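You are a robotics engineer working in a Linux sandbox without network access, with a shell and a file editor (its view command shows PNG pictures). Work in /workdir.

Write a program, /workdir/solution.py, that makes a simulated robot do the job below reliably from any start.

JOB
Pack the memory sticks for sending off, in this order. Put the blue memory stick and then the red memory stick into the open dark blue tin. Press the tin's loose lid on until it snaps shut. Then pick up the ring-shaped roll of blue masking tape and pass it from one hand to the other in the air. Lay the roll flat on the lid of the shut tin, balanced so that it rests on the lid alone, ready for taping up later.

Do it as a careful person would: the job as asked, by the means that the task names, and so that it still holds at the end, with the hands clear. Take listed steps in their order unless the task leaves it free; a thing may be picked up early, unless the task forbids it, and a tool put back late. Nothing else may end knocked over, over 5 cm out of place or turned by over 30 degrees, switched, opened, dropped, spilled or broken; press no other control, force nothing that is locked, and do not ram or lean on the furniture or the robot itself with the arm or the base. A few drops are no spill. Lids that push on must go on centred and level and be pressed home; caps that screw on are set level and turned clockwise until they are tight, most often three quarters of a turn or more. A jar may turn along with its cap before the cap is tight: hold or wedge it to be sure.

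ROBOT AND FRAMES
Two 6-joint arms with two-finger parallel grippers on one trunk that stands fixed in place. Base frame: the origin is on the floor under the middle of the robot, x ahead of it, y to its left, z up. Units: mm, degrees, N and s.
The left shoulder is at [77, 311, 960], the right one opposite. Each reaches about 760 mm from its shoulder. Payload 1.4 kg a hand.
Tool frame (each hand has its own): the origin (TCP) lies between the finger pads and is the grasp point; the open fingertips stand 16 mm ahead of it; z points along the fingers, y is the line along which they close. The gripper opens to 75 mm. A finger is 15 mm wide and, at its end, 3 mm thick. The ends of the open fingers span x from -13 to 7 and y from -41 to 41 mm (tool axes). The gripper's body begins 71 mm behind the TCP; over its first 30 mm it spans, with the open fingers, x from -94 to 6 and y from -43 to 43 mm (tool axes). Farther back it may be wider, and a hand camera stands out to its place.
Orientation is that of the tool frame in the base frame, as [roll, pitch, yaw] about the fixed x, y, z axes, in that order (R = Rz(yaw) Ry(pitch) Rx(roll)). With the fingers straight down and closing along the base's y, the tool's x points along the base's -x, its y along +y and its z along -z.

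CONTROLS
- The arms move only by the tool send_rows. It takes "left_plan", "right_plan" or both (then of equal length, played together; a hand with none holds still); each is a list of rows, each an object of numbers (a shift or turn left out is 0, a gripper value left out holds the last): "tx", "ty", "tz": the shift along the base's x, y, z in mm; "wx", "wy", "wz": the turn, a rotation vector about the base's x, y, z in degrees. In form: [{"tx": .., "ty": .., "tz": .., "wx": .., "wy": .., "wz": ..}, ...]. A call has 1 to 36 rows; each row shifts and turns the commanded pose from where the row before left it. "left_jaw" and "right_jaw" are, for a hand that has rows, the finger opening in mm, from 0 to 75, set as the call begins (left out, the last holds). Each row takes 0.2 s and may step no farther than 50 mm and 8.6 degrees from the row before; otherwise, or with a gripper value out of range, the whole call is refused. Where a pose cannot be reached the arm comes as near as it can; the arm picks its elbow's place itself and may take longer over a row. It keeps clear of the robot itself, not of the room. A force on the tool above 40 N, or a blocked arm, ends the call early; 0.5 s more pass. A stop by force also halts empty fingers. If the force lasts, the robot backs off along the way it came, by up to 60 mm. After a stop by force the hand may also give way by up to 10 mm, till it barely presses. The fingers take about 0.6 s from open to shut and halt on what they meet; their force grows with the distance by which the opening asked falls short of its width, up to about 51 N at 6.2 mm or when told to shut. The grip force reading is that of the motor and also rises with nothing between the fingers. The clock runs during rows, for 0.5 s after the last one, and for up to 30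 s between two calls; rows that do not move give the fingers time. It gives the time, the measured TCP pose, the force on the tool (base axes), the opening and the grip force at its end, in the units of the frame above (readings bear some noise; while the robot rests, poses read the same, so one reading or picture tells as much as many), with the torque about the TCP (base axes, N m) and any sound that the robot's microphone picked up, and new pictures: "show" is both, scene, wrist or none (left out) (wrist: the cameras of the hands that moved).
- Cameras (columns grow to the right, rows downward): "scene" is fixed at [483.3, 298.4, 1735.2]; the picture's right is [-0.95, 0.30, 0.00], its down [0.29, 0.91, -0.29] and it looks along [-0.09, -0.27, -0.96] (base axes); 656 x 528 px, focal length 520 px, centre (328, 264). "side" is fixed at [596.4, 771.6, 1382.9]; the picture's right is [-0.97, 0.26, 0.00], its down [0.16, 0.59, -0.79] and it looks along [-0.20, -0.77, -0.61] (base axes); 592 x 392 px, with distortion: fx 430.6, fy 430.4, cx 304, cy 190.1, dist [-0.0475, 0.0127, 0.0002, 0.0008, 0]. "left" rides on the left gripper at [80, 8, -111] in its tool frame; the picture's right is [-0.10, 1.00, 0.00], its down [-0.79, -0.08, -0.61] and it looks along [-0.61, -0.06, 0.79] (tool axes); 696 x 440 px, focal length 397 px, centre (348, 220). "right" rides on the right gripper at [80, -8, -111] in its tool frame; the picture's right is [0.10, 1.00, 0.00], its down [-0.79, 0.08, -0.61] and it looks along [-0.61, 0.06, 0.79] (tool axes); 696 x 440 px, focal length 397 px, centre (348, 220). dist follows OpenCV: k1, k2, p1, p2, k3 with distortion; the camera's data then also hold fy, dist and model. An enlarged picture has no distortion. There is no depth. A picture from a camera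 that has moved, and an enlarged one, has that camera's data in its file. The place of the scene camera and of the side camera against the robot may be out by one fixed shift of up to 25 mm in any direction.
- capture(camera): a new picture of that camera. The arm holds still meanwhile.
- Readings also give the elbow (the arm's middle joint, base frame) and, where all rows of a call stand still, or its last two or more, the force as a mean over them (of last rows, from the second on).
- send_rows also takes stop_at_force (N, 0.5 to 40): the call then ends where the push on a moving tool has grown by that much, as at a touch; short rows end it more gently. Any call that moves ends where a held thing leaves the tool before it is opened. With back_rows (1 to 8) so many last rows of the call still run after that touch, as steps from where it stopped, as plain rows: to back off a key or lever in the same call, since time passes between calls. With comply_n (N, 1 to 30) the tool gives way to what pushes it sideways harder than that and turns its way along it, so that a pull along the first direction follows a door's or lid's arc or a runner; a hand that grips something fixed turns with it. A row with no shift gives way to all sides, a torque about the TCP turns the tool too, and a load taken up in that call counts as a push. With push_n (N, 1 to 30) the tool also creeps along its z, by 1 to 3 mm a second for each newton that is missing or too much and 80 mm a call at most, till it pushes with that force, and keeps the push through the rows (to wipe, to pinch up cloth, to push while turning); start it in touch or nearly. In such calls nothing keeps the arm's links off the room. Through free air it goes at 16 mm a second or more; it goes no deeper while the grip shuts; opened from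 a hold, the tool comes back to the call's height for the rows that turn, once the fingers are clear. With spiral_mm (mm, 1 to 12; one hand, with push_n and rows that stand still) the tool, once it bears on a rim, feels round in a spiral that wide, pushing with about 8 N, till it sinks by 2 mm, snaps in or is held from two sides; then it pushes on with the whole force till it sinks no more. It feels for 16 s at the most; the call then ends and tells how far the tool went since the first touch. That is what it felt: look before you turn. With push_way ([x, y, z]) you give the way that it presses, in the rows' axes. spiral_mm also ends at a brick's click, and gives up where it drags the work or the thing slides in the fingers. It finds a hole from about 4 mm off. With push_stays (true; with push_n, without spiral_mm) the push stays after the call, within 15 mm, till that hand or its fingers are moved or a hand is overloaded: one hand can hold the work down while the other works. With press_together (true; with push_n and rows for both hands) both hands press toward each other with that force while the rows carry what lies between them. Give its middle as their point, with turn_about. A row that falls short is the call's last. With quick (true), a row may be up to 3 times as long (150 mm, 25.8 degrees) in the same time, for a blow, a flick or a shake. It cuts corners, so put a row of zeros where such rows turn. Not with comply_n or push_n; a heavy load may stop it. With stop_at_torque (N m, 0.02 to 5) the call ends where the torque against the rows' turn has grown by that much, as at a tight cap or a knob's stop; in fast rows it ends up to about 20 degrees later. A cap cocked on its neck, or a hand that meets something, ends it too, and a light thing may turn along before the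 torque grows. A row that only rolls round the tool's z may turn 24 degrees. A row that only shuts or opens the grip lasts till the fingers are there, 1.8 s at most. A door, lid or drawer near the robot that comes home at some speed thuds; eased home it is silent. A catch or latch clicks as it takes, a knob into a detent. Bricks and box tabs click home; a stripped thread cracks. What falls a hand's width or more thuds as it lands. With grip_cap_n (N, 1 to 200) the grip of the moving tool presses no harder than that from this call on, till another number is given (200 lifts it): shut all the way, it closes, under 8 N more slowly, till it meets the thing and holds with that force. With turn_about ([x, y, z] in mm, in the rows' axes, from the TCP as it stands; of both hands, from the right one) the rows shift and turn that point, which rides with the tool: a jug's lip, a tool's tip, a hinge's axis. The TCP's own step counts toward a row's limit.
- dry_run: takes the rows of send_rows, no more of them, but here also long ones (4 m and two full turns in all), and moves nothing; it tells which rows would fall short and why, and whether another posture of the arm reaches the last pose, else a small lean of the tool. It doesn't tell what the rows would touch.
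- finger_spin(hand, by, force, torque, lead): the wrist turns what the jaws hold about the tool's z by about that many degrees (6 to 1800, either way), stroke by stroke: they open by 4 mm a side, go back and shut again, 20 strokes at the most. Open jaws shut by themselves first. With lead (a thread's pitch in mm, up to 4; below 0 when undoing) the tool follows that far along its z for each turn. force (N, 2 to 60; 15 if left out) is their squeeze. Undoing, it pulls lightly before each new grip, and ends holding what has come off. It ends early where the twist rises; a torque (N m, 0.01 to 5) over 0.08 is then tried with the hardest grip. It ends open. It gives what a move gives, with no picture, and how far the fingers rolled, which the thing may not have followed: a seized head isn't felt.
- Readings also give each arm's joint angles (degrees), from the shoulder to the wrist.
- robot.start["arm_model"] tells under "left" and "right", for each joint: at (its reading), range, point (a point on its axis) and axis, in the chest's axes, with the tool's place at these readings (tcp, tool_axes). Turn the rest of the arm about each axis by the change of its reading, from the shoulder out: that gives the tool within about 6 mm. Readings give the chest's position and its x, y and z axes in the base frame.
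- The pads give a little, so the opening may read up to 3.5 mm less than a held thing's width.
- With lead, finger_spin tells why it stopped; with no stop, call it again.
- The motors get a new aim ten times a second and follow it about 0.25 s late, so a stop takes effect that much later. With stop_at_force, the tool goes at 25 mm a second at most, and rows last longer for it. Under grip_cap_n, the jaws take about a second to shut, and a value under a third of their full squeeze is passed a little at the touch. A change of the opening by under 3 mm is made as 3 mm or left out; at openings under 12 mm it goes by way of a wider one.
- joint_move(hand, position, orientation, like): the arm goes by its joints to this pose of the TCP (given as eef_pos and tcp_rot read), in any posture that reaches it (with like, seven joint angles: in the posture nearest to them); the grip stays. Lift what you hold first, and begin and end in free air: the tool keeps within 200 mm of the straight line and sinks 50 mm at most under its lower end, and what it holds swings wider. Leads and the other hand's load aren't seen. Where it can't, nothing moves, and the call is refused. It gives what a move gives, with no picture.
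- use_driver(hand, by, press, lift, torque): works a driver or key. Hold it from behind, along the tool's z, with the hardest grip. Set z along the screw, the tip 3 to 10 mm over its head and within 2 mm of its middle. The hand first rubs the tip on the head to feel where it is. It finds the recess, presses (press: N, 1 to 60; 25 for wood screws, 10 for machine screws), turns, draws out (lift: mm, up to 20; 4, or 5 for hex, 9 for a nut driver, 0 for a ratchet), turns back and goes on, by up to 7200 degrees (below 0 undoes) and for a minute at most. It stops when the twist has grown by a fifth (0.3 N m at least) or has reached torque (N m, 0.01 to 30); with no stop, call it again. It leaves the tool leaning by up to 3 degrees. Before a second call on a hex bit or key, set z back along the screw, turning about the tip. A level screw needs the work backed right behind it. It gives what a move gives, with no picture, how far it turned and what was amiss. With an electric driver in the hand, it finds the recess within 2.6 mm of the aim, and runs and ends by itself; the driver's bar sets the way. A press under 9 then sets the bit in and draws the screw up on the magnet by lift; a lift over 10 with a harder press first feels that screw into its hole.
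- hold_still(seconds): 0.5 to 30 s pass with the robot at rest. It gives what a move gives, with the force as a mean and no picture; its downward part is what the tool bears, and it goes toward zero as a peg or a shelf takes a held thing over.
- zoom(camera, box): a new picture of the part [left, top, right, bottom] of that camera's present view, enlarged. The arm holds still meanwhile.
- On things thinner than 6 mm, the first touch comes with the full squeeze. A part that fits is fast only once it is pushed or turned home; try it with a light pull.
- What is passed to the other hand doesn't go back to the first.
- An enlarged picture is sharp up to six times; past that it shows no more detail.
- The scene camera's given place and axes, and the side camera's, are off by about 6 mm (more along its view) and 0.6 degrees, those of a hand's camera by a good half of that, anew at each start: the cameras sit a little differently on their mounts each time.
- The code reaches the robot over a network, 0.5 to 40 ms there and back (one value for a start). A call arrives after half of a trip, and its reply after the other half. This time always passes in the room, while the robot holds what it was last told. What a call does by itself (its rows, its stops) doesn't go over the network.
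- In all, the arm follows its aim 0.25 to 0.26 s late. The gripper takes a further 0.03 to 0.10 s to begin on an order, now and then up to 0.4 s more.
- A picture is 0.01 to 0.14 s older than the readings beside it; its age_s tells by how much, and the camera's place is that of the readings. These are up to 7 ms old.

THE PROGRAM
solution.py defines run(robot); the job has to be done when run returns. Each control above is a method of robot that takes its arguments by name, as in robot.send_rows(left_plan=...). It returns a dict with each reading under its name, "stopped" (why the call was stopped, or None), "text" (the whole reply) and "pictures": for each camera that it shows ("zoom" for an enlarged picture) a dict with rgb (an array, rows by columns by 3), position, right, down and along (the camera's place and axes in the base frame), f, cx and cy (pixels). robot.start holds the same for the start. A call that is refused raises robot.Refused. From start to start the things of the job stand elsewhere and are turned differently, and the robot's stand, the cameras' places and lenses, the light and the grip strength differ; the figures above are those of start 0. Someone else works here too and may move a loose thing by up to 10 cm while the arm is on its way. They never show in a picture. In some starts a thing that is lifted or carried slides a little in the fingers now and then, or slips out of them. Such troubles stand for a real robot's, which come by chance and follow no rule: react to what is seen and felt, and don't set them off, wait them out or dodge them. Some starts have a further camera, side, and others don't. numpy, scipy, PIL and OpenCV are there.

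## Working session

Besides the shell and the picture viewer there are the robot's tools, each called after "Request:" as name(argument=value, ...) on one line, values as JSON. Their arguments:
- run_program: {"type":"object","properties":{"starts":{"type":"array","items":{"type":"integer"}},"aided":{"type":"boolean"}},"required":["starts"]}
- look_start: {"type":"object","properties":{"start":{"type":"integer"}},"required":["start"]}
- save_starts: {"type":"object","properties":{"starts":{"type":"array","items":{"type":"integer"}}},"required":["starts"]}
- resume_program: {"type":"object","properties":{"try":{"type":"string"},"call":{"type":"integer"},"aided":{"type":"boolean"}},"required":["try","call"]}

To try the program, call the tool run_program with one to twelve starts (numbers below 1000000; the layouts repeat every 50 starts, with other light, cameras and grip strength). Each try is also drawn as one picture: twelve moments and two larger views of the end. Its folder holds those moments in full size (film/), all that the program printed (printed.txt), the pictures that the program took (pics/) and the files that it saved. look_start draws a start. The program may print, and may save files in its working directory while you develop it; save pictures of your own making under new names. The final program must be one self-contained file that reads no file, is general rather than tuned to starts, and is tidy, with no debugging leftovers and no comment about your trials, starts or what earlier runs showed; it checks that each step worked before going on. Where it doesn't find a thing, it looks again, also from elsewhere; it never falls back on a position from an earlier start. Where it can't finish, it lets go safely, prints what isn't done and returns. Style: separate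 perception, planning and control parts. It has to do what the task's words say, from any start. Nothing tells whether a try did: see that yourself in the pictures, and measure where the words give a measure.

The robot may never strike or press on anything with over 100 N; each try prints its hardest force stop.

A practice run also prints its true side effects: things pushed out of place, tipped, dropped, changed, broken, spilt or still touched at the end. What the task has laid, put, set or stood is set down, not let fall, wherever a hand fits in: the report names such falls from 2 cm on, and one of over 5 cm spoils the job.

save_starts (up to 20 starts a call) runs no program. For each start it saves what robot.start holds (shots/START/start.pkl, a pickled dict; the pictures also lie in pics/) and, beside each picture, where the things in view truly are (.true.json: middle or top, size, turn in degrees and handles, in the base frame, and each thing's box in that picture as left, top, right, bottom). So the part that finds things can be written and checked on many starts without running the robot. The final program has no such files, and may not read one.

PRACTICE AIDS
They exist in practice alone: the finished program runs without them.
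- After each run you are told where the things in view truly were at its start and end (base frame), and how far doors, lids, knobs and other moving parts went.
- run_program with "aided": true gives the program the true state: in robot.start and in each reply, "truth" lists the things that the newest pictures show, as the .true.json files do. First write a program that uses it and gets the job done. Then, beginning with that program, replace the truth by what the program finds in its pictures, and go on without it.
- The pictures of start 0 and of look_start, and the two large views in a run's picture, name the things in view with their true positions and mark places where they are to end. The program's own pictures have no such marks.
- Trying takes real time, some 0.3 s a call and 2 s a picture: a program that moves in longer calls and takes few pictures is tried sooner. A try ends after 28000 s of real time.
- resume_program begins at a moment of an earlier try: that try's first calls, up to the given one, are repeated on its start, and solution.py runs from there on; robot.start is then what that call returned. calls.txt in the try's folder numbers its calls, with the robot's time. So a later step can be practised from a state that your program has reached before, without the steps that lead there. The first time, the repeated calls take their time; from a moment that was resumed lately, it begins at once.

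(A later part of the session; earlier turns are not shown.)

```bash
cd /workdir && ls && cat bd.sh bf.sh && wc -l src/* && cat src/p7_job.py
```

```text
bd.sh
bf.sh
bx.sh
camfits.pkl
camfits2.pkl
exp
final_v1.py
lg.py
o.sh
pics
rp.py
runs
shots
solution.py
src
src_bak4
src_bak5
src_bak6
src_bak7
start0
sub.py
summ.py
t1.py
t10.py
t11.py
t12.py
t13.py
t14.py
t15.py
t16.py
t17.py
t18.py
t19.py
t2.py
t20.py
t21.py
t22.py
t23.py
t24.py
t25.py
t26.py
t27.py
t28.py
t29.py
t3.py
t30.py
t31.py
t32.py
t33.py
t34.py
t35.py
t36.py
t37.py
t38.py
t39.py
t4.py
t40.py
t41.py
t42.py
t43.py
t44.py
t45.py
t5.py
t6.py
t7.py
t8.py
t9.py
tau.py
tau2.py
tr.py
trail.py
#!/bin/bash
# dev build: job + logging (+ optional exp file);  bf.sh = final build
cd /workdir; cat src/p[0-7]*.py exp/dev2.py ${1:+exp/$1.py} > solution.py; python3 -c "import solution"
#!/bin/bash
cd /workdir; cat src/p[0-7]*.py > solution.py; python3 -c "import solution"
  182 src/p0_head.py
  243 src/p1_shapes.py
  106 src/p2_find.py
  245 src/p3_world.py
  214 src/p4_eyes.py
  355 src/p5_plan.py
   91 src/p6_arm.py
  384 src/p7_job.py
 1820 total


# ======================================================================================
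# Control: handling things
# ======================================================================================

class Worker:
    """Looks at, picks, places, presses and passes things, and checks each move."""

    OVERSHOOT = 3.0         # by which a hand aims below what it is to touch

    def __init__(self, robot):
        self.world = World(robot.start)
        self.eyes = Eyes(robot, self.world)
        self.planner = Planner(self.world)
        self.arms = {hand: Arm(robot, self.world, hand) for hand in HANDS}
        self.holding = None         # the transfer under way and where its thing was taken from
        self.least_lean = 10        # of the taker's hand away from the giver's

    def park(self, *hands):
        for hand in hands:
            goal = self.planner.parked(hand)
            if length(difference(goal, self.arms[hand].tool)[:3]) > 40:
                self.arms[hand].move(goal, pace=45)

    def take_turn(self, hand):
        self.park(*[other for other in HANDS if other != hand])
        return self.arms[hand]

    def overviews(self):
        """Views of the desk, the handiest first."""
        self.park(*HANDS)
        for camera in self.world.fixed_cameras:
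            yield self.eyes.view(camera)
        for hand in HANDS:
            for viewpoint in self.planner.sweep(hand):
                self.take_turn(hand).move(viewpoint)
                yield self.eyes.view(hand)

    def check_hold(self, arm):
        """Fails if the fingers have shut past the width of what they are to hold."""
        load = self.world.load(arm.hand)
        if load and arm.opening < self.holding[0].grip.width - 8:
            self.world.forget(load)
            raise StepFailed(f"the {load} has slipped out of the {arm.hand} hand")

    def look(self, arm):
        """Takes a picture with a hand's camera and measures the hand's load or its fingers."""
        self.check_hold(arm)
        view, load = self.eyes.view(arm.hand), self.world.load(arm.hand)
        if load:
            view.measure(load, 15)
        else:
            view.measure_fingers()
        return view

    def confirm(self, view, name):
        """Measures a thing, which may have been moved; fails if it isn't anywhere near."""
        if not view.measure(name, 120):
            self.world.forget(name)
            raise StepFailed(f"the {name} is not where it was")
        return view

    def inspect(self, hand, name):
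        arm = self.take_turn(hand)
        arm.move(self.planner.viewpoint(hand, name), opening=OPEN)
        return self.confirm(self.look(arm), name)

    def hover(self, arm, tool, opening):
        """Brings a hand just over a pose, and gives its offset from there.

        It always comes by the same way, so that the play in its joints stays the same.
        """
        planner, hand = self.planner, arm.hand
        aside = planner.run_up(hand, tool)
        offset = aside + (0, 0, planner.hover_height(hand, tool, opening))
        arm.move(planner.over(hand, shifted(tool, 2 * aside)), opening=None if self.world.load(hand) else opening)
        arm.move(planner.within_reach(hand, shifted(tool, offset)), pace=12)
        return offset

    def come_down(self, arm, goal, name, opening, blind=False):
        """Lowers a hand to goal(), which follows from a last look at its load and at a thing, if one is named.

        Unless it may go blind, it stays up and returns False if the thing doesn't show.
        """
        for _ in range(3):
            offset = self.hover(arm, goal(), opening)
            view = self.look(arm)
            if name and not view.measure(name, 12) and not blind:
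                return False
            miss = difference(shifted(goal(), offset), arm.tool)
            if length(miss[:2]) < 3.5 and length(miss[3:]) < 3:
                break
        arm.move(raised(goal(), -self.OVERSHOOT), pace=5)
        if arm.tool[2, 3] > goal()[2, 3] + 5:
            raise StepFailed(f"the {arm.hand} hand met something on its way down")
        return True

    def rise(self, arm):
        goal = self.planner.over(arm.hand, arm.tool)
        if goal[2, 3] > arm.tool[2, 3] + 5 and arm.tool[2, 3] < self.world.desk() + 150:
            arm.move(goal, pace=15)

    def draw_back(self, arm):
        """Takes an empty hand out of the roll and away from the other hand."""
        clear = arm.tool @ pose((0, 0, -60))
        for goal in (clear, shifted(clear, (0, 70 * SIDES[arm.hand], 0))):
            arm.move(self.planner.within_reach(arm.hand, goal), pace=15)
        self.park(arm.hand)

    def grasp(self, arm, name, grip, lean=0):
        """Shuts the fingers on a thing; if they lean against it, they stay wider."""
        arm.set_jaw(0, grip_cap_n=grip.force)
        if not -4.5 < arm.opening - grip.width < 8 + lean / 4:
            arm.set_jaw(grip.opening)
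            raise StepFailed(f"the {arm.hand} hand did not get hold of the {name}")

    def pick(self, plan):
        world, arm, name, grip = self.world, self.arms[plan.hand], plan.name, plan.grip
        origin = world.frame(name)
        if not self.come_down(arm, lambda: world.frame(name) @ grip.tool, name, grip.opening):
            raise StepFailed(f"the {name} is not under the hand")
        self.grasp(arm, name, grip)
        held = inverse(arm.tool) @ world.frame(name)
        held[1, 3] = inverse(grip.tool)[1, 3]       # the fingers have centred it
        world.put(name, arm.tool @ held, arm.hand, LOOSE)
        self.holding = plan, origin
        self.rise(arm)
        self.look(arm)

    def aim(self, plan):
        """Looks past a held thing at its bearer, and gives the transfer to the best goal there."""
        world, planner, arm, name = self.world, self.planner, self.arms[plan.hand], plan.name
        arm.move(planner.beside(plan.hand, name, planner.end_of(plan)))
        view = self.confirm(self.look(arm), plan.bearer)
        for stick in STICKS:
            if name in STICKS and world.bearer(stick) == "tin":
                world.loosen(stick, NUDGED)
                view.measure(stick, 30)
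        plan = planner.complete([planner.as_held(plan)], planner.layout(), plan.bearer, GOALS[name], planner.TIGHT)
        if plan is None:
            raise StepFailed(f"the {name} cannot be put in its place as it is held")
        return plan

    def lower(self, plan, blind=False):
        in_sight = "tin" if plan.name in STICKS and plan.bearer == "tin" else None      # a larger load hides its bearer
        return self.come_down(self.arms[plan.hand], lambda: self.planner.end_of(plan), in_sight,
                              release_opening(plan.name, plan.grip), blind)

    def bring(self, plan):
        """Lowers a held thing onto its bearer, and gives the transfer as it was done."""
        for last_try in (False, False, True):
            plan = plan if plan.bearer == "desk" else self.aim(plan)
            if self.lower(plan, blind=last_try):
                break
        return plan

    def release(self, plan):
        world, arm = self.world, self.arms[plan.hand]
        landed, level = world.frame(plan.name), (world.frame(plan.bearer) @ plan.goal)[2, 3]
        arm.set_jaw(release_opening(plan.name, plan.grip))
        world.put(plan.name, flat_pose(*landed[:2, 3], level, yaw_of(landed)), plan.bearer,
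                  LOOSE if plan.bearer == "shut tin" else NUDGED)
        self.rise(arm)

    def set_on(self, plan):
        """Sets the lid on the tin's rim. It hides the tin by then, so the last look is from just beside."""
        planner, arm = self.planner, self.arms[plan.hand]
        self.hover(arm, planner.just_beside(arm.hand, planner.end_of(plan)), plan.grip.opening)
        if not self.look(arm).measure("tin", 12):
            self.aim(plan)
        self.lower(plan)

    def press(self, plan):
        """Sets the lid down till it lies as aimed, and presses harder and harder; tells if it was heard to snap."""
        world, arm = self.world, self.arms[plan.hand]
        for tolerance in (1.5, 1.8, 2.2):
            self.set_on(plan)
            self.eyes.view(arm.hand).measure("lid", 15)
            as_aimed = length((world.frame("lid") - world.frame("tin") @ plan.goal)[:2, 3]) < tolerance
            for force in (6, 12, 17, 21) if as_aimed else ():
                if "snap" in arm.sounds or not arm.push_down(force):
                    break
            arm.push_down(1)
            if "snap" in arm.sounds:
                return True
            world.loosen("tin", NUDGED)
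            world.loosen("lid", SLIPPED / 3)
            self.rise(arm)
            if as_aimed:
                break
        return False

    def press_on(self, plan):
        """Presses the lid on, still holding it; where it won't snap, the aim is varied a little."""
        self.arms[plan.hand].sounds = ""
        for offset in ((0, 0), (0, 0), (2, 0), (-2, 0), (0, 2), (0, -2)):
            plan = self.aim(plan)
            if self.press(replace(plan, goal=shifted(plan.goal, (*offset, 0)))):
                return plan
        raise StepFailed("the lid did not snap")

    def take_over(self, taker, plan, lean):
        """Closes the taker's fingers on the wall of the roll that the giver holds out."""
        def goal(way):
            return self.world.frame("roll") @ self.planner.taking(plan, lean) @ pose((0, 0, -way))

        for way in (55, 32, 32):
            taker.move(self.planner.within_reach(taker.hand, goal(way)), pace=25, opening=plan.then.grip.opening)
            if not self.look(taker).measure("roll", 30):
                raise StepFailed("the roll is not to be seen from the other hand")
        taker.move(goal(0), pace=7)
        self.grasp(taker, "roll", plan.then.grip, lean)

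    def hand_over(self, plan):
        """Passes the roll in the air, the same face up: the giver lets go only when the taker has hold of it."""
        world, planner = self.world, self.planner
        giver, taker = self.arms[plan.hand], self.arms[plan.then.hand]
        giving, lean = planner.meeting(plan, self.least_lean)
        giver.move(giving)
        self.look(giver)
        waiting = world.frame("roll") @ planner.taking(plan, lean) @ pose((0, 0, -55))
        taker.move(planner.within_reach(taker.hand, shifted(waiting, (0, 60 * SIDES[taker.hand], 0))))
        try:
            self.take_over(taker, plan, lean)
        except StepFailed:
            self.least_lean = min(self.least_lean + 4, 20)
            self.draw_back(taker)
            raise
        giver.set_jaw(60)
        world.put("roll", taker.tool @ inverse(plan.then.grip.tool), taker.hand, 2 * LOOSE)
        self.holding, planner.taker = (plan.then, self.holding[1]), taker.hand
        self.draw_back(giver)
        self.look(taker)

    def put_down(self, arm):
        """Sets a hand's load on a free spot or, if that fails, on whatever is below it."""
        world, load = self.world, self.world.load(arm.hand)
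        try:
            self.rise(arm)
            self.look(arm)
            self.release(self.bring(self.planner.set_aside(*self.holding)))
        except StepFailed:
            lowest = carry(arm.tool, bulk(world, arm.hand, arm.opening))[:, 2].min()
            arm.send(arm.path_to(raised(arm.tool, world.desk() - lowest), 8), stop_at_force=12)
            arm.set_jaw(OPEN)
            world.forget(load)
            raise

    def free_hands(self):
        """After a failure: draws the empty hands back and sets down what is still held."""
        for arm in self.arms.values():
            self.check_hold(arm)
            if self.world.load(arm.hand):
                self.put_down(arm)
            self.rise(arm)
            self.park(arm.hand)


# ======================================================================================
# The job
# ======================================================================================

class Job:
    """Takes the steps in their order, and takes a step anew from what is then seen if it fails."""

    STEPS = {"blue stick": "putting the blue memory stick into the tin",
             "red stick": "putting the red memory stick into the tin",
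             "lid": "pressing the lid shut",
             "roll": "passing the roll over and laying it on the lid"}

    def __init__(self, robot):
        self.worker = Worker(robot)
        self.world, self.planner = self.worker.world, self.worker.planner
        self.done = set()
        self.last_hand = None

    def to_do(self):
        self.done -= {name for name in self.done if self.world.bearer(name) == "desk"}
        return [name for name in self.STEPS if name not in self.done]

    def perches(self, name):
        """Places (pose, bearer) above the desk where a thing may have come to lie once things have been moved."""
        world, bearer, places = self.world, BEARERS.get(name), []
        if bearer in world.anchors:
            places.append((raised(world.frame(bearer), GOALS[name][0][2, 3]), bearer))
        if name in STICKS and "lid" in world.anchors:
            places.append((raised(world.frame("lid"), SHAPES["lid"].size[2]), "desk"))
        return places if self.last_hand else []

    def locate(self, needed):
        """Seeks whatever has been lost track of, from one view after another till the needed things are found."""
        world, eyes = self.world, self.worker.eyes
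        names = ("shut tin", "roll") if "lid" in self.done else ("roll", "lid", "tin", *STICKS)
        for view in self.worker.overviews():
            for name in names:
                if name not in world.anchors:
                    eyes.find(name, view, self.perches(name))
            if all(name in world.anchors for name in needed):
                self.planner.is_free = eyes.free_desk(next(self.worker.overviews()))
                return
        raise StepFailed("not found: " + ", ".join(name for name in needed if name not in world.anchors))

    def check(self, name):
        """Looks whether a thing lies in or on its bearer as it should; if not, it counts as lying about."""
        world, worker = self.world, self.worker
        view = worker.inspect(self.planner.nearest_hand(name), "tin" if name in STICKS else name)
        if name == "roll":
            view.measure("shut tin")
        elif name in STICKS and not view.measure(name, 30):
            world.forget(name)
            self.locate([name])
        frame = world.on_bearer(name)
        x, y, z = carry(frame, SHAPES[name].body).T
        inside = outside_by(x, y, 88, 53, 9.5).max() < 3 and z.max() < 17
        balanced = length(frame[:2, 3]) < 8 and tilt_of(frame) < 5
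        if world.bearer(name) == "desk" or not (name in STICKS and inside or name == "roll" and balanced):
            world.put(name, world.frame(name), "desk", LOOSE)
            raise StepFailed(f"the {name} does not sit as it should")
        self.done.add(name)

    def carry_out(self, plan):
        world, worker = self.world, self.worker
        worker.pick(plan)
        if plan.then:
            worker.hand_over(plan)
            plan = plan.then
        self.last_hand = plan.hand
        if plan.name == "lid" and plan.bearer == "tin":
            plan = worker.press_on(plan)
            self.done.add("lid")
            worker.release(plan)
            lid = world.frame("lid")
            world.forget("tin")
            world.put("shut tin", flat_pose(*lid[:2, 3], world.desk(), yaw_of(lid)), "desk", ROUGH)
        else:
            worker.release(worker.bring(plan))

    def advance(self):
        """Does what is due next."""
        world, worker, names = self.world, self.worker, self.to_do()
        needed = [names[0], BEARERS[names[0]]]
        if any(name not in world.anchors for name in needed):
            self.locate(needed)
        elif self.last_hand is None:
            self.last_hand = self.planner.nearest_hand("tin")
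            worker.inspect(self.last_hand, "tin")
        elif world.bearer(names[0]) != "desk":
            self.check(names[0])
        else:
            plan = self.planner.next_transfer(names)
            if plan is None:
                world.forget(names[0])
                raise StepFailed(f"no way was found to move the {names[0]}")
            planned_at = world.frame(plan.name)
            worker.inspect(plan.hand, plan.name)
            if length(difference(world.frame(plan.name), planned_at)) < 12:
                self.carry_out(plan)

    @staticmethod
    def attempt(action, *arguments):
        try:
            action(*arguments)
        except (StepFailed, np.linalg.LinAlgError) as trouble:
            print(f"Trouble: {trouble}.")
            return False
        return True

    def run(self):
        failures = 0
        for _ in range(80):
            if not self.to_do() or failures > 10:
                break
            if not self.attempt(self.advance):
                failures += 1
                any(self.attempt(self.worker.free_hands) for _ in range(3))
        for hand in HANDS:
            self.attempt(self.worker.park, hand)
        for name in self.to_do():
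            print(f"Not done: {self.STEPS[name]}.")


def run(robot):
    Job(robot).run()
```

```bash
cd /workdir && cat src/p6_arm.py src/p5_plan.py
```

```text
# ======================================================================================
# Control: one arm
# ======================================================================================

class Arm:
    """Brings a hand to true poses, making up for the readings' errors and the joints' friction."""

    FRICTION = np.array([0.21, 0.7, 0.35, 0.27, 0.3, 0.27])     # degrees by which a joint trails
    STIFFNESS = np.radians([80, 80, 80, 10, 10, 10])            # N m for each degree

    def __init__(self, robot, world, hand):
        self.robot, self.world, self.hand = robot, world, hand
        self.kinematics = world.kinematics[hand]
        self.command = world.readings[hand]     # where the tool would be read without friction
        self.sounds = ""                        # all that was heard since this was last emptied
        self.reply = None

    @property
    def tool(self):
        return self.world.tool(self.hand)

    @property
    def opening(self):
        return self.world.openings[self.hand]

    def send(self, commands, opening=None, **options):
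        """Plays a list of commanded poses, and tells whether it got to the end."""
        steps = []
        for command in commands:
            way = difference(command, self.command)
            for left in range(int(max(length(way[:3]) / 48, length(way[3:]) / 8.3)) + 1, 0, -1):
                steps.append(np.round(difference(command, self.command) / left, 1))
                self.command = nudged(self.command, steps[-1])
        for first in range(0, len(steps), 36):
            rows = [dict(zip(("tx", "ty", "tz", "wx", "wy", "wz"), step.tolist())) for step in steps[first:first + 36]]
            if opening is not None:
                options[f"{self.hand}_jaw"] = float(opening)
            try:
                self.reply = self.robot.send_rows(**{f"{self.hand}_plan": rows}, **options)
            except self.robot.Refused as refusal:
                self.command = self.world.readings[self.hand]
                raise StepFailed(f"a move was refused: {refusal}") from refusal
            self.world.note(self.reply)
            self.sounds += str(self.reply.get("heard", ""))
            if self.reply["stopped"] or "out of reach" in self.reply["text"]:
                self.command = self.world.readings[self.hand]
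                return False
        return True

    def joints_for(self, goal):
        joints = self.world.joints_for(self.hand, goal)
        if joints is None or self.kinematics.room(joints) < 0:
            raise StepFailed(f"the {self.hand} arm cannot reach {np.round(goal[:3, 3])}")
        return joints

    def path_to(self, goal, pace):
        """Commands that lead the joints evenly to a true pose, each ahead by its friction."""
        now, forward = self.world.joints[self.hand], self.kinematics.forward
        way = self.joints_for(goal) - now
        lead = np.sign(way) * self.FRICTION * (np.abs(way) > 0.25 * self.FRICTION)
        samples = [forward(now + part * way) for part in np.linspace(0, 1, 11)]
        steps = np.array([difference(after, before) for before, after in zip(samples, samples[1:])])
        count = 15 * max(np.linalg.norm(steps[:, :3], axis=1).max() / pace,
                         np.linalg.norm(steps[:, 3:], axis=1).max() / 8)
        parts = np.linspace(0, 1, int(count) + 3)
        parts = parts * parts * (3 - 2 * parts)
        points, errors = bulk(self.world, self.hand, self.opening), self.world.joint_errors(self.hand)
        lowest = np.array([carry(forward(now + errors + part * way), points)[:, 2].min() for part in parts])
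        commands = []
        for part, dip in zip(parts, (1 - parts) * lowest[0] + parts * lowest[-1] - lowest):
            command = forward(now + lead + part * way)
            lifted = raised(command, max(dip, 0))
            commands.append(lifted if self.kinematics.slack(lifted) > 0 else command)
        return commands

    def move(self, goal, pace=35, opening=None):
        if not self.send(self.path_to(goal, pace), opening):
            raise StepFailed(f"the {self.hand} arm was stopped: {self.reply['stopped'] or 'out of reach'}")

    def push_down(self, force):
        """Winds the joints up so that the fingertips, which must be in touch, push straight down."""
        joints, forward = self.world.joints[self.hand], self.kinematics.forward
        true = joints + self.world.joint_errors(self.hand)
        rises = np.array([(forward(true + 0.1 * unit) - forward(true))[2] @ (*TIP, 1) for unit in np.eye(6)])
        lead = -force * rises / np.radians(0.1) / 1000 / self.STIFFNESS
        return self.send([forward(joints + lead + np.clip(lead, -self.FRICTION, self.FRICTION))] * 2)

    def set_jaw(self, opening, **options):
        self.send([self.command] * 4, opening, **options)


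# ======================================================================================
# Planning: grips and goals
# ======================================================================================

CARRY_HEIGHT = 45.0         # of the lowest part of a hand or its load over the desk, on the way
SIDES = {"left": 1, "right": -1}        # each hand takes the roll's wall on its own side


@dataclass
class Grip:
    tool: np.ndarray        # in the thing's frame
    width: float            # of what lies between the fingers
    opening: float          # before they shut
    force: float
    cost: float
    pitch: float
    hands: tuple = HANDS
    rough: bool = False     # good only for moving the thing across the desk


@dataclass
class Transfer:
    """A hand takes a thing and brings it to goal, a pose in the bearer's frame, or hands it on to another."""
    name: str
    hand: str
    grip: Grip
    bearer: str
    goal: np.ndarray
    merit: float = 0.0
    then: "Transfer" = None


def touching(point, heading, pitch):
    """The tool with the lowest edge of its fingertips at point's height."""
    tool = tool_pose(point + turn((0, 0, heading)) @ (5 * np.sin(np.radians(pitch)), 0, 0), heading, pitch)
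    return raised(tool, point[2] - carry(tool, finger_end(1, 0))[:, 2].min())


def make_grips():
    def grip(point, heading, pitch, width, opening, cost=0.0, force=20.0, **more):
        return Grip(touching(point, heading, pitch), width, opening, force, cost + abs(pitch - 15) / 10, pitch, **more)

    product, pitches = itertools.product, (-10, 0, 10, 17, 24, 30, 36)
    # The high grips are for a stick that lies on or against the lid.
    stick = [grip((0, 0, z), heading, pitch, 56, opening, (72 - opening) / 2 + 2 * z)
             for heading, pitch, (opening, z) in product((90, -90), pitches, ((72, 0), (64, 0), (72, 5)))]
    stick += [grip((6, 0, 0), heading, pitch, 18, 40, 5) for heading, pitch in product((0, 180), pitches)]
    lid = [grip((x, 0, 0), heading, pitch, 61, opening, abs(x) / 8 + (OPEN - opening) / 2, force=35, rough=pitch > 24)
           for x, heading, pitch, opening in product((0, -20, 20), (0, 180), pitches, (OPEN, 68))]
    tin = [grip((x, 0, 7), heading, pitch, 60, OPEN, abs(x) / 8)
           for x, heading, pitch in product((0, -20, 20), (0, 180), pitches)]
    # The fingers widen on one side only: the tips are set off so that the pads bear evenly on the curved wall.
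    roll = [grip(turn((0, 0, heading)) @ (0.35 * (pitch - 25), 47 * SIDES[hand], 7), heading, pitch, 18, 46,
                 force=35, hands=(hand,))
            for heading, hand, pitch in product(range(0, 360, 15), HANDS, (5, 12, 20, 28, 35))]
    return {"blue stick": stick, "red stick": stick, "lid": lid, "tin": tin, "shut tin": tin, "roll": roll}


GRIPS = make_grips()
BEARERS = {"blue stick": "tin", "red stick": "tin", "lid": "tin", "roll": "shut tin"}      # in the job's order
GOALS = {   # where each thing belongs, in its bearer's frame; the sticks lie side by side
    **{name: [flat_pose(0, y, TIN_FLOOR, yaw) for y in (-12, 12) for yaw in (0, 180)] for name in STICKS},
    "lid": [flat_pose(0, 0, 18, yaw) for yaw in (0, 180)],
    "roll": [flat_pose(0, 0, 20, yaw) for yaw in range(0, 360, 15)],
}


def release_opening(name, grip):
    """Inside the tin there is little room to open the fingers."""
    return grip.width + 7 if name in STICKS else grip.opening


@functools.lru_cache(None)
def gripper_points(opening):
    """Points all over the gripper and its camera, in the tool frame."""
    blocks = [share * part[:, None] + (1 - share) * part for part in (*gripper_parts(opening), CAMERA_BOX)
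              for share in (0.12, 0.25, 0.38, 0.5)]
    return np.unique(np.vstack([block.reshape(-1, 3) for block in blocks]).round(), axis=0)


def bulk(world, hand, opening):
    """Points of a hand and its load, in the tool frame."""
    load = world.load(hand)
    parts = [carry(world.on_bearer(load), SHAPES[load].body)] if load else []
    return np.vstack([gripper_points(round(opening)), *parts])


def clearance(points, layout):
    """The least distance from points to the things of a layout; below 0 if they reach into one."""
    least = 99.0
    points = points[points[:, 2] < points[:, 2].min() + 70]
    for name, frame in layout.items():
        shape = SHAPES[name]
        x, y, z = carry(inverse(frame), points).T
        aside, above = outside_by(x, y, *shape.size[:2], shape.radius), z - shape.size[2]
        if shape.wall:
            aside = np.maximum(aside, -aside - shape.wall)
        apart = np.where(np.minimum(aside, above) > 0, np.hypot(aside, above), np.maximum(aside, above))
        least = min(least, apart.min())
    return least


def without(layout, *names):
    return {name: frame for name, frame in layout.items() if name not in names}


# ======================================================================================
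# Planning: what to move where
# ======================================================================================

class Planner:
    """Chooses hands, grips and places. A layout gives the poses of the things that are not in a hand."""

    TIGHT, EASY, AMPLE = 2.0, 7.0, 12.0         # slack of the joints
    WRISTS_APART = 155.0                        # the robot keeps its wrists from coming much nearer

    def __init__(self, world):
        self.world = world
        self.is_free = lambda points: np.ones(len(points), bool)
        self.taker = None                       # the hand that the roll has been passed to

    def layout(self):
        world = self.world
        return {name: world.frame(name) for name in world.anchors
                if not any(world.moves_with(name, hand) for hand in HANDS)}

    def ease(self, hand, tool):
        """The slack that an arm has at a pose and on the way down to it."""
        slack = self.world.slack(hand, tool)
        return slack if slack < 0 else min(slack, self.world.slack(hand, raised(tool, 30)))

    def holds(self, name, layout, hands=HANDS):
        """The ways to take a thing, as transfers without a goal, best first."""
        found, others = [], without(layout, name)
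        for hand, grip in itertools.product(hands, GRIPS[name]):
            tool = layout[name] @ grip.tool
            ease = self.ease(hand, tool) if hand in grip.hands else 0
            if ease >= self.TIGHT:
                points = carry(tool, gripper_points(grip.opening))
                room = clearance(points, others)
                if room > 1.5:
                    clutter = 1 - self.is_free(points[points[:, 2] < points[:, 2].min() + 25]).mean()
                    merit = min(ease, 16) / 2 + min(room, 8) - grip.cost - 10 * clutter
                    found.append(Transfer(name, hand, grip, None, None, merit))
        return sorted(found, key=lambda hold: -hold.merit)

    def complete(self, holds, layout, bearer, goals, margin):
        """The best transfer that begins with one of these holds and ends at one of the goals, or None."""
        base, best = layout[bearer] if bearer in layout else self.world.frame(bearer), None
        holds = [hold for hold in holds if bearer == "desk" or not hold.grip.rough]
        for hold, goal in itertools.product(holds, goals):
            if best and hold.merit + 13 <= best.merit:
                break
            tool = base @ goal @ hold.grip.tool
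            ease = self.ease(hold.hand, tool)
            if ease >= margin:
                others = without(layout, *[name for name in layout if self.world.moves_with(name, hold.name)])
                inside = STICKS if hold.name not in STICKS and bearer != "desk" else ()
                room = min(clearance(carry(tool, gripper_points(release_opening(hold.name, hold.grip))), others),
                           clearance(carry(base @ goal, SHAPES[hold.name].body), without(others, bearer, *inside)))
                twist = abs(self.world.joints_for(hold.hand, tool)[5])
                merit = hold.merit + min(ease, 16) / 2 + min(room, 5) - twist / 60
                if room > 1 and (best is None or merit > best.merit):
                    best = replace(hold, bearer=bearer, goal=goal, merit=merit)
        return best

    def passing(self, layout, margin):
        """The best way for one hand to take up the roll and for the other to lay it down, or None.

        Hands that differ in pitch have more room side by side.
        """
        options = []
        for giver, taker in (HANDS, HANDS[::-1]):
            takes = self.holds("roll", layout, [giver])
            grips = {grip.pitch: grip for grip in GRIPS["roll"] if takes and taker in grip.hands}
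            lays = [self.complete([Transfer("roll", taker, grip, None, None, -grip.cost)], layout,
                                  BEARERS["roll"], GOALS["roll"], margin) for grip in grips.values()]
            for take, lay in itertools.product(takes, filter(None, lays)):
                merit = take.merit + lay.merit + abs(take.grip.pitch - lay.grip.pitch) / 4
                options.append(replace(take, then=lay, merit=merit))
        return max(options, key=lambda option: option.merit, default=None)

    def in_turn(self, names, layout, margin):
        """The first of the transfers that bring these things where they belong, or None if any fails."""
        layout, plans = dict(layout), []
        for name in names:
            if name == "roll" and "tin" in layout:
                layout = {**without(layout, "tin", "lid", *STICKS), "shut tin": layout["tin"]}
            if name == "roll" and not self.taker:
                plans.append(self.passing(layout, margin))
            else:
                holds = self.holds(name, layout, [self.taker] if name == "roll" else HANDS)
                plans.append(self.complete(holds, layout, BEARERS[name], GOALS[name], margin))
            if plans[-1] is None:
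                return None
            layout[name] = layout[BEARERS[name]] @ (plans[-1].then or plans[-1]).goal
        return plans[0]

    def spots(self, name, near):
        """Free places for a thing in the desk's frame, those first that differ least from a pose."""
        world, shape = self.world, SHAPES[name]
        others = {other: frame for other, frame in self.layout().items() if not world.moves_with(other, name)}
        outline = rounded_solid(shape.size[0] + 30, shape.size[1] + 30, shape.radius + 15,
                                [(inset, 0) for inset in (0, 10, 20)], 6)
        shifts, turns = range(-200, 201, 20), range(-80, 81, 20) if shape.period else range(-180, 180, 45)
        for x, y, yaw in sorted(itertools.product(shifts, shifts, turns),
                                key=lambda move: np.hypot(*move[:2]) / 50 + abs(move[2]) / 35):
            spot = flat_pose(near[0, 3] + x, near[1, 3] + y, 0, yaw_of(near) + yaw)
            points = carry(world.frame("desk") @ spot, outline)
            if self.is_free(points).mean() > 0.98 and clearance(points, others) > 3:
                yield spot

    def make_room(self, moved, names):
        """A transfer of one thing across the desk after which all of these things can be dealt with, or None."""
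        world, layout = self.world, self.layout()
        holds = self.holds(moved, layout, [self.taker] if moved == "roll" and self.taker else HANDS)[:20]
        for spot in itertools.islice(self.spots(moved, layout[moved]), 600 if holds else 0):
            move = world.frame("desk") @ spot @ inverse(layout[moved])
            after = {name: move @ frame if world.moves_with(name, moved) else frame for name, frame in layout.items()}
            plan = self.complete(holds, layout, "desk", [spot], self.EASY)
            if plan and self.in_turn(names, after, self.AMPLE):
                return plan
        return None

    def next_transfer(self, names):
        """What to move next so as to get these things where they belong, or None."""
        layout, first = self.layout(), names[:1]
        names = first + [name for name in names[1:] if name in layout and self.holds(name, without(layout, "tin"))]
        plan = (self.in_turn(names, layout, self.EASY) or self.make_room(BEARERS[names[0]], names)
                or self.in_turn(first, layout, self.TIGHT))
        for moved in sorted(layout, key=lambda name: (name != BEARERS[names[0]], name != names[0])):
            plan = plan or self.make_room(moved, first)
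        return plan

    def as_held(self, plan):
        """A transfer with its grip as it has turned out; a stick that has rolled a little will fall flat by itself."""
        held = self.world.on_bearer(plan.name)
        if plan.name in STICKS:
            held[:3, :3] = plan.grip.tool[:3, :3].T
        return replace(plan, grip=replace(plan.grip, tool=inverse(held)))

    def end_of(self, plan):
        """The tool's pose at the end of a transfer under way."""
        return self.world.frame(plan.bearer) @ plan.goal @ self.as_held(plan).grip.tool

    @staticmethod
    def facing_ahead(grip):
        """The turn of the roll that makes a hand on its wall point straight ahead."""
        return pose(rotation=turn((0, 0, np.degrees(np.arctan2(*grip.tool[:2, 1])))))

    def taking(self, plan, lean):
        """The taker's grip in the roll's frame: across from the giver, and leaning away from it."""
        grip, side = plan.then.grip, SIDES[plan.then.hand]
        pivot = pose((0, 47 * side, 16))
        deeper = 1 + grip.pitch / 12        # the roll settles out of slanting fingers as the giver lets go
        leaned = pivot @ pose((0, 0, -deeper), turn((-side * lean, 0, 0))) @ inverse(pivot)
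        return inverse(self.facing_ahead(self.as_held(plan).grip)) @ leaned @ self.facing_ahead(grip) @ grip.tool

    def meeting(self, plan, least_lean):
        """Where the giver holds the roll out, level and low between the arms, and how far the taker leans."""
        world, hands, giving = self.world, (plan.hand, plan.then.hand), self.as_held(plan).grip
        middle = np.mean([arm.base for arm in world.kinematics.values()], axis=0) + (0, 0, world.desk() + CARRY_HEIGHT)
        for ahead, lean in itertools.product(range(420, 299, -20), least_lean + np.arange(0, 16, 3)):
            ring = pose(middle + (ahead, 0, 0)) @ self.facing_ahead(giving)
            tools = ring @ giving.tool, ring @ self.taking(plan, lean)
            if min(map(world.slack, hands, tools)) > self.EASY:
                if length(np.subtract(*map(world.wrist_as_read, hands, tools))) > self.WRISTS_APART:
                    return tools[0], lean
        raise StepFailed("no place was found to pass the roll")

    def set_aside(self, plan, near):
        """A transfer of a held thing to a free place on the desk."""
        for spot in self.spots(plan.name, near):
            aside = self.complete([self.as_held(plan)], self.layout(), "desk", [spot], self.EASY)
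            if aside:
                return aside
        raise StepFailed(f"no place was found for the {plan.name}")

    # Poses on the way

    def parked(self, hand):
        base = self.world.kinematics[hand].base
        offset = np.array([180, 160 * np.sign(base[1]), self.world.desk() + 195])
        return tool_pose(base + offset, np.degrees(np.arctan2(offset[1], offset[0])), 0)

    def sweep(self, hand):
        """Poses from which a hand's camera overlooks its half of the desk."""
        base = self.world.kinematics[hand].base
        return [tool_pose(np.array([base[0] + 270, base[1] * share, self.world.desk() + 180]), 0, -10)
                for share in (0.95, 0.3)]

    def within_reach(self, hand, tool):
        """A pose in free air, leaned and shifted as little as will let the arm get there."""
        inward = (self.world.kinematics[hand].base - tool[:3, 3]) * (1, 1, 0)
        inward /= length(inward)
        for lean, shift in sorted(itertools.product(range(-16, 17, 4), range(-40, 41, 10)),
                                  key=lambda change: abs(change[0]) + abs(change[1]) / 2):
            changed = nudged(tool, np.r_[shift * inward, lean * np.cross((0, 0, 1), inward)])
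            if self.world.slack(hand, changed) > 1:
                return changed
        return tool

    def viewpoint(self, hand, name):
        """The steepest easy pose from which an empty hand has a good look at a thing."""
        over = carry(self.world.frame(name), (0, 0, SHAPES[name].size[2])) + (0, 0, CARRY_HEIGHT + 10)
        way = over - self.world.kinematics[hand].base
        heading = np.degrees(np.arctan2(way[1], way[0]))
        tools = [touching(over - 35 * turn((0, 0, heading))[:, 0], heading, pitch) for pitch in range(0, 41, 5)]
        return self.within_reach(hand, max(tools, key=lambda tool: min(self.ease(hand, tool), self.AMPLE)))

    def nearest_hand(self, name):
        place = self.world.frame(name)[:2, 3]
        return min(HANDS, key=lambda hand: length(place - self.world.kinematics[hand].base[:2]))

    def over(self, hand, tool):
        """The tool raised to where the hand and its load pass over everything."""
        points = carry(tool, bulk(self.world, hand, OPEN))
        tops = [carry(frame, SHAPES[name].body)[:, 2].max() for name, frame in self.layout().items()]
        floor = max([self.world.desk() + CARRY_HEIGHT] + [top + 20 for top in tops])
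        height = max(floor - points[:, 2].min(), self.hover_height(hand, tool, OPEN) + 5)
        return self.within_reach(hand, raised(tool, height))

    def hover_height(self, hand, tool, opening):
        """How far over a pose the hand and its load have room to settle."""
        points, layout = carry(tool, bulk(self.world, hand, opening)), self.layout()
        return next((height for height in range(14, 60, 3) if clearance(points + (0, 0, height), layout) > 12), 60)

    def run_up(self, hand, tool):
        """A small level offset from which every joint that matters comes to a pose without turning back."""
        outward = (tool[:3, 3] - self.world.kinematics[hand].base) * (1, 1, 0)
        return (3 * np.cross((0, 0, SIDES[hand]), outward) - 4 * outward) / length(outward)

    def just_beside(self, hand, tool):
        """A pose near the lid's goal, in much the same posture, from over which half of the tin shows."""
        world, across = self.world, tool[:3, 1] * (1, 1, 0)
        tools = [shifted(tool, side * across + 12 * np.cross((0, 0, 1), across)) for side in (30, -30)]
        return min((near for near in tools if min(self.ease(hand, near), world.slack(hand, tool)) > self.TIGHT),
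                   key=lambda near: length(world.joints_for(hand, near) - world.joints_for(hand, tool)),
                   default=max(tools, key=lambda near: self.ease(hand, near)))

    def beside(self, hand, name, tool):
        """A pose near the tool's goal from which the camera looks past the load at what will bear it."""
        tool = self.over(hand, tool)
        across = tool[:3, 1] * (1, 1, 0)
        back = np.cross((0, 0, 1), across)
        offset = self.world.on_bearer(name)[1, 3]
        sides = [np.sign(offset)] if abs(offset) > 20 else [1, -1]
        shifts = [(offset + 85 * side) * across + way * back for side in sides for way in (45, 75)]
        if name in STICKS:
            shifts = [35 * back + (0, 0, 10)]
        shift = max(shifts, key=lambda shift: min(self.world.slack(hand, shifted(tool, shift)), self.AMPLE))
        views = (self.within_reach(hand, shifted(tool, share * shift)) for share in (1, 0.8, 0.6, 0.4))
        return next((view for view in views if self.world.slack(hand, view) > 0), tool)
```

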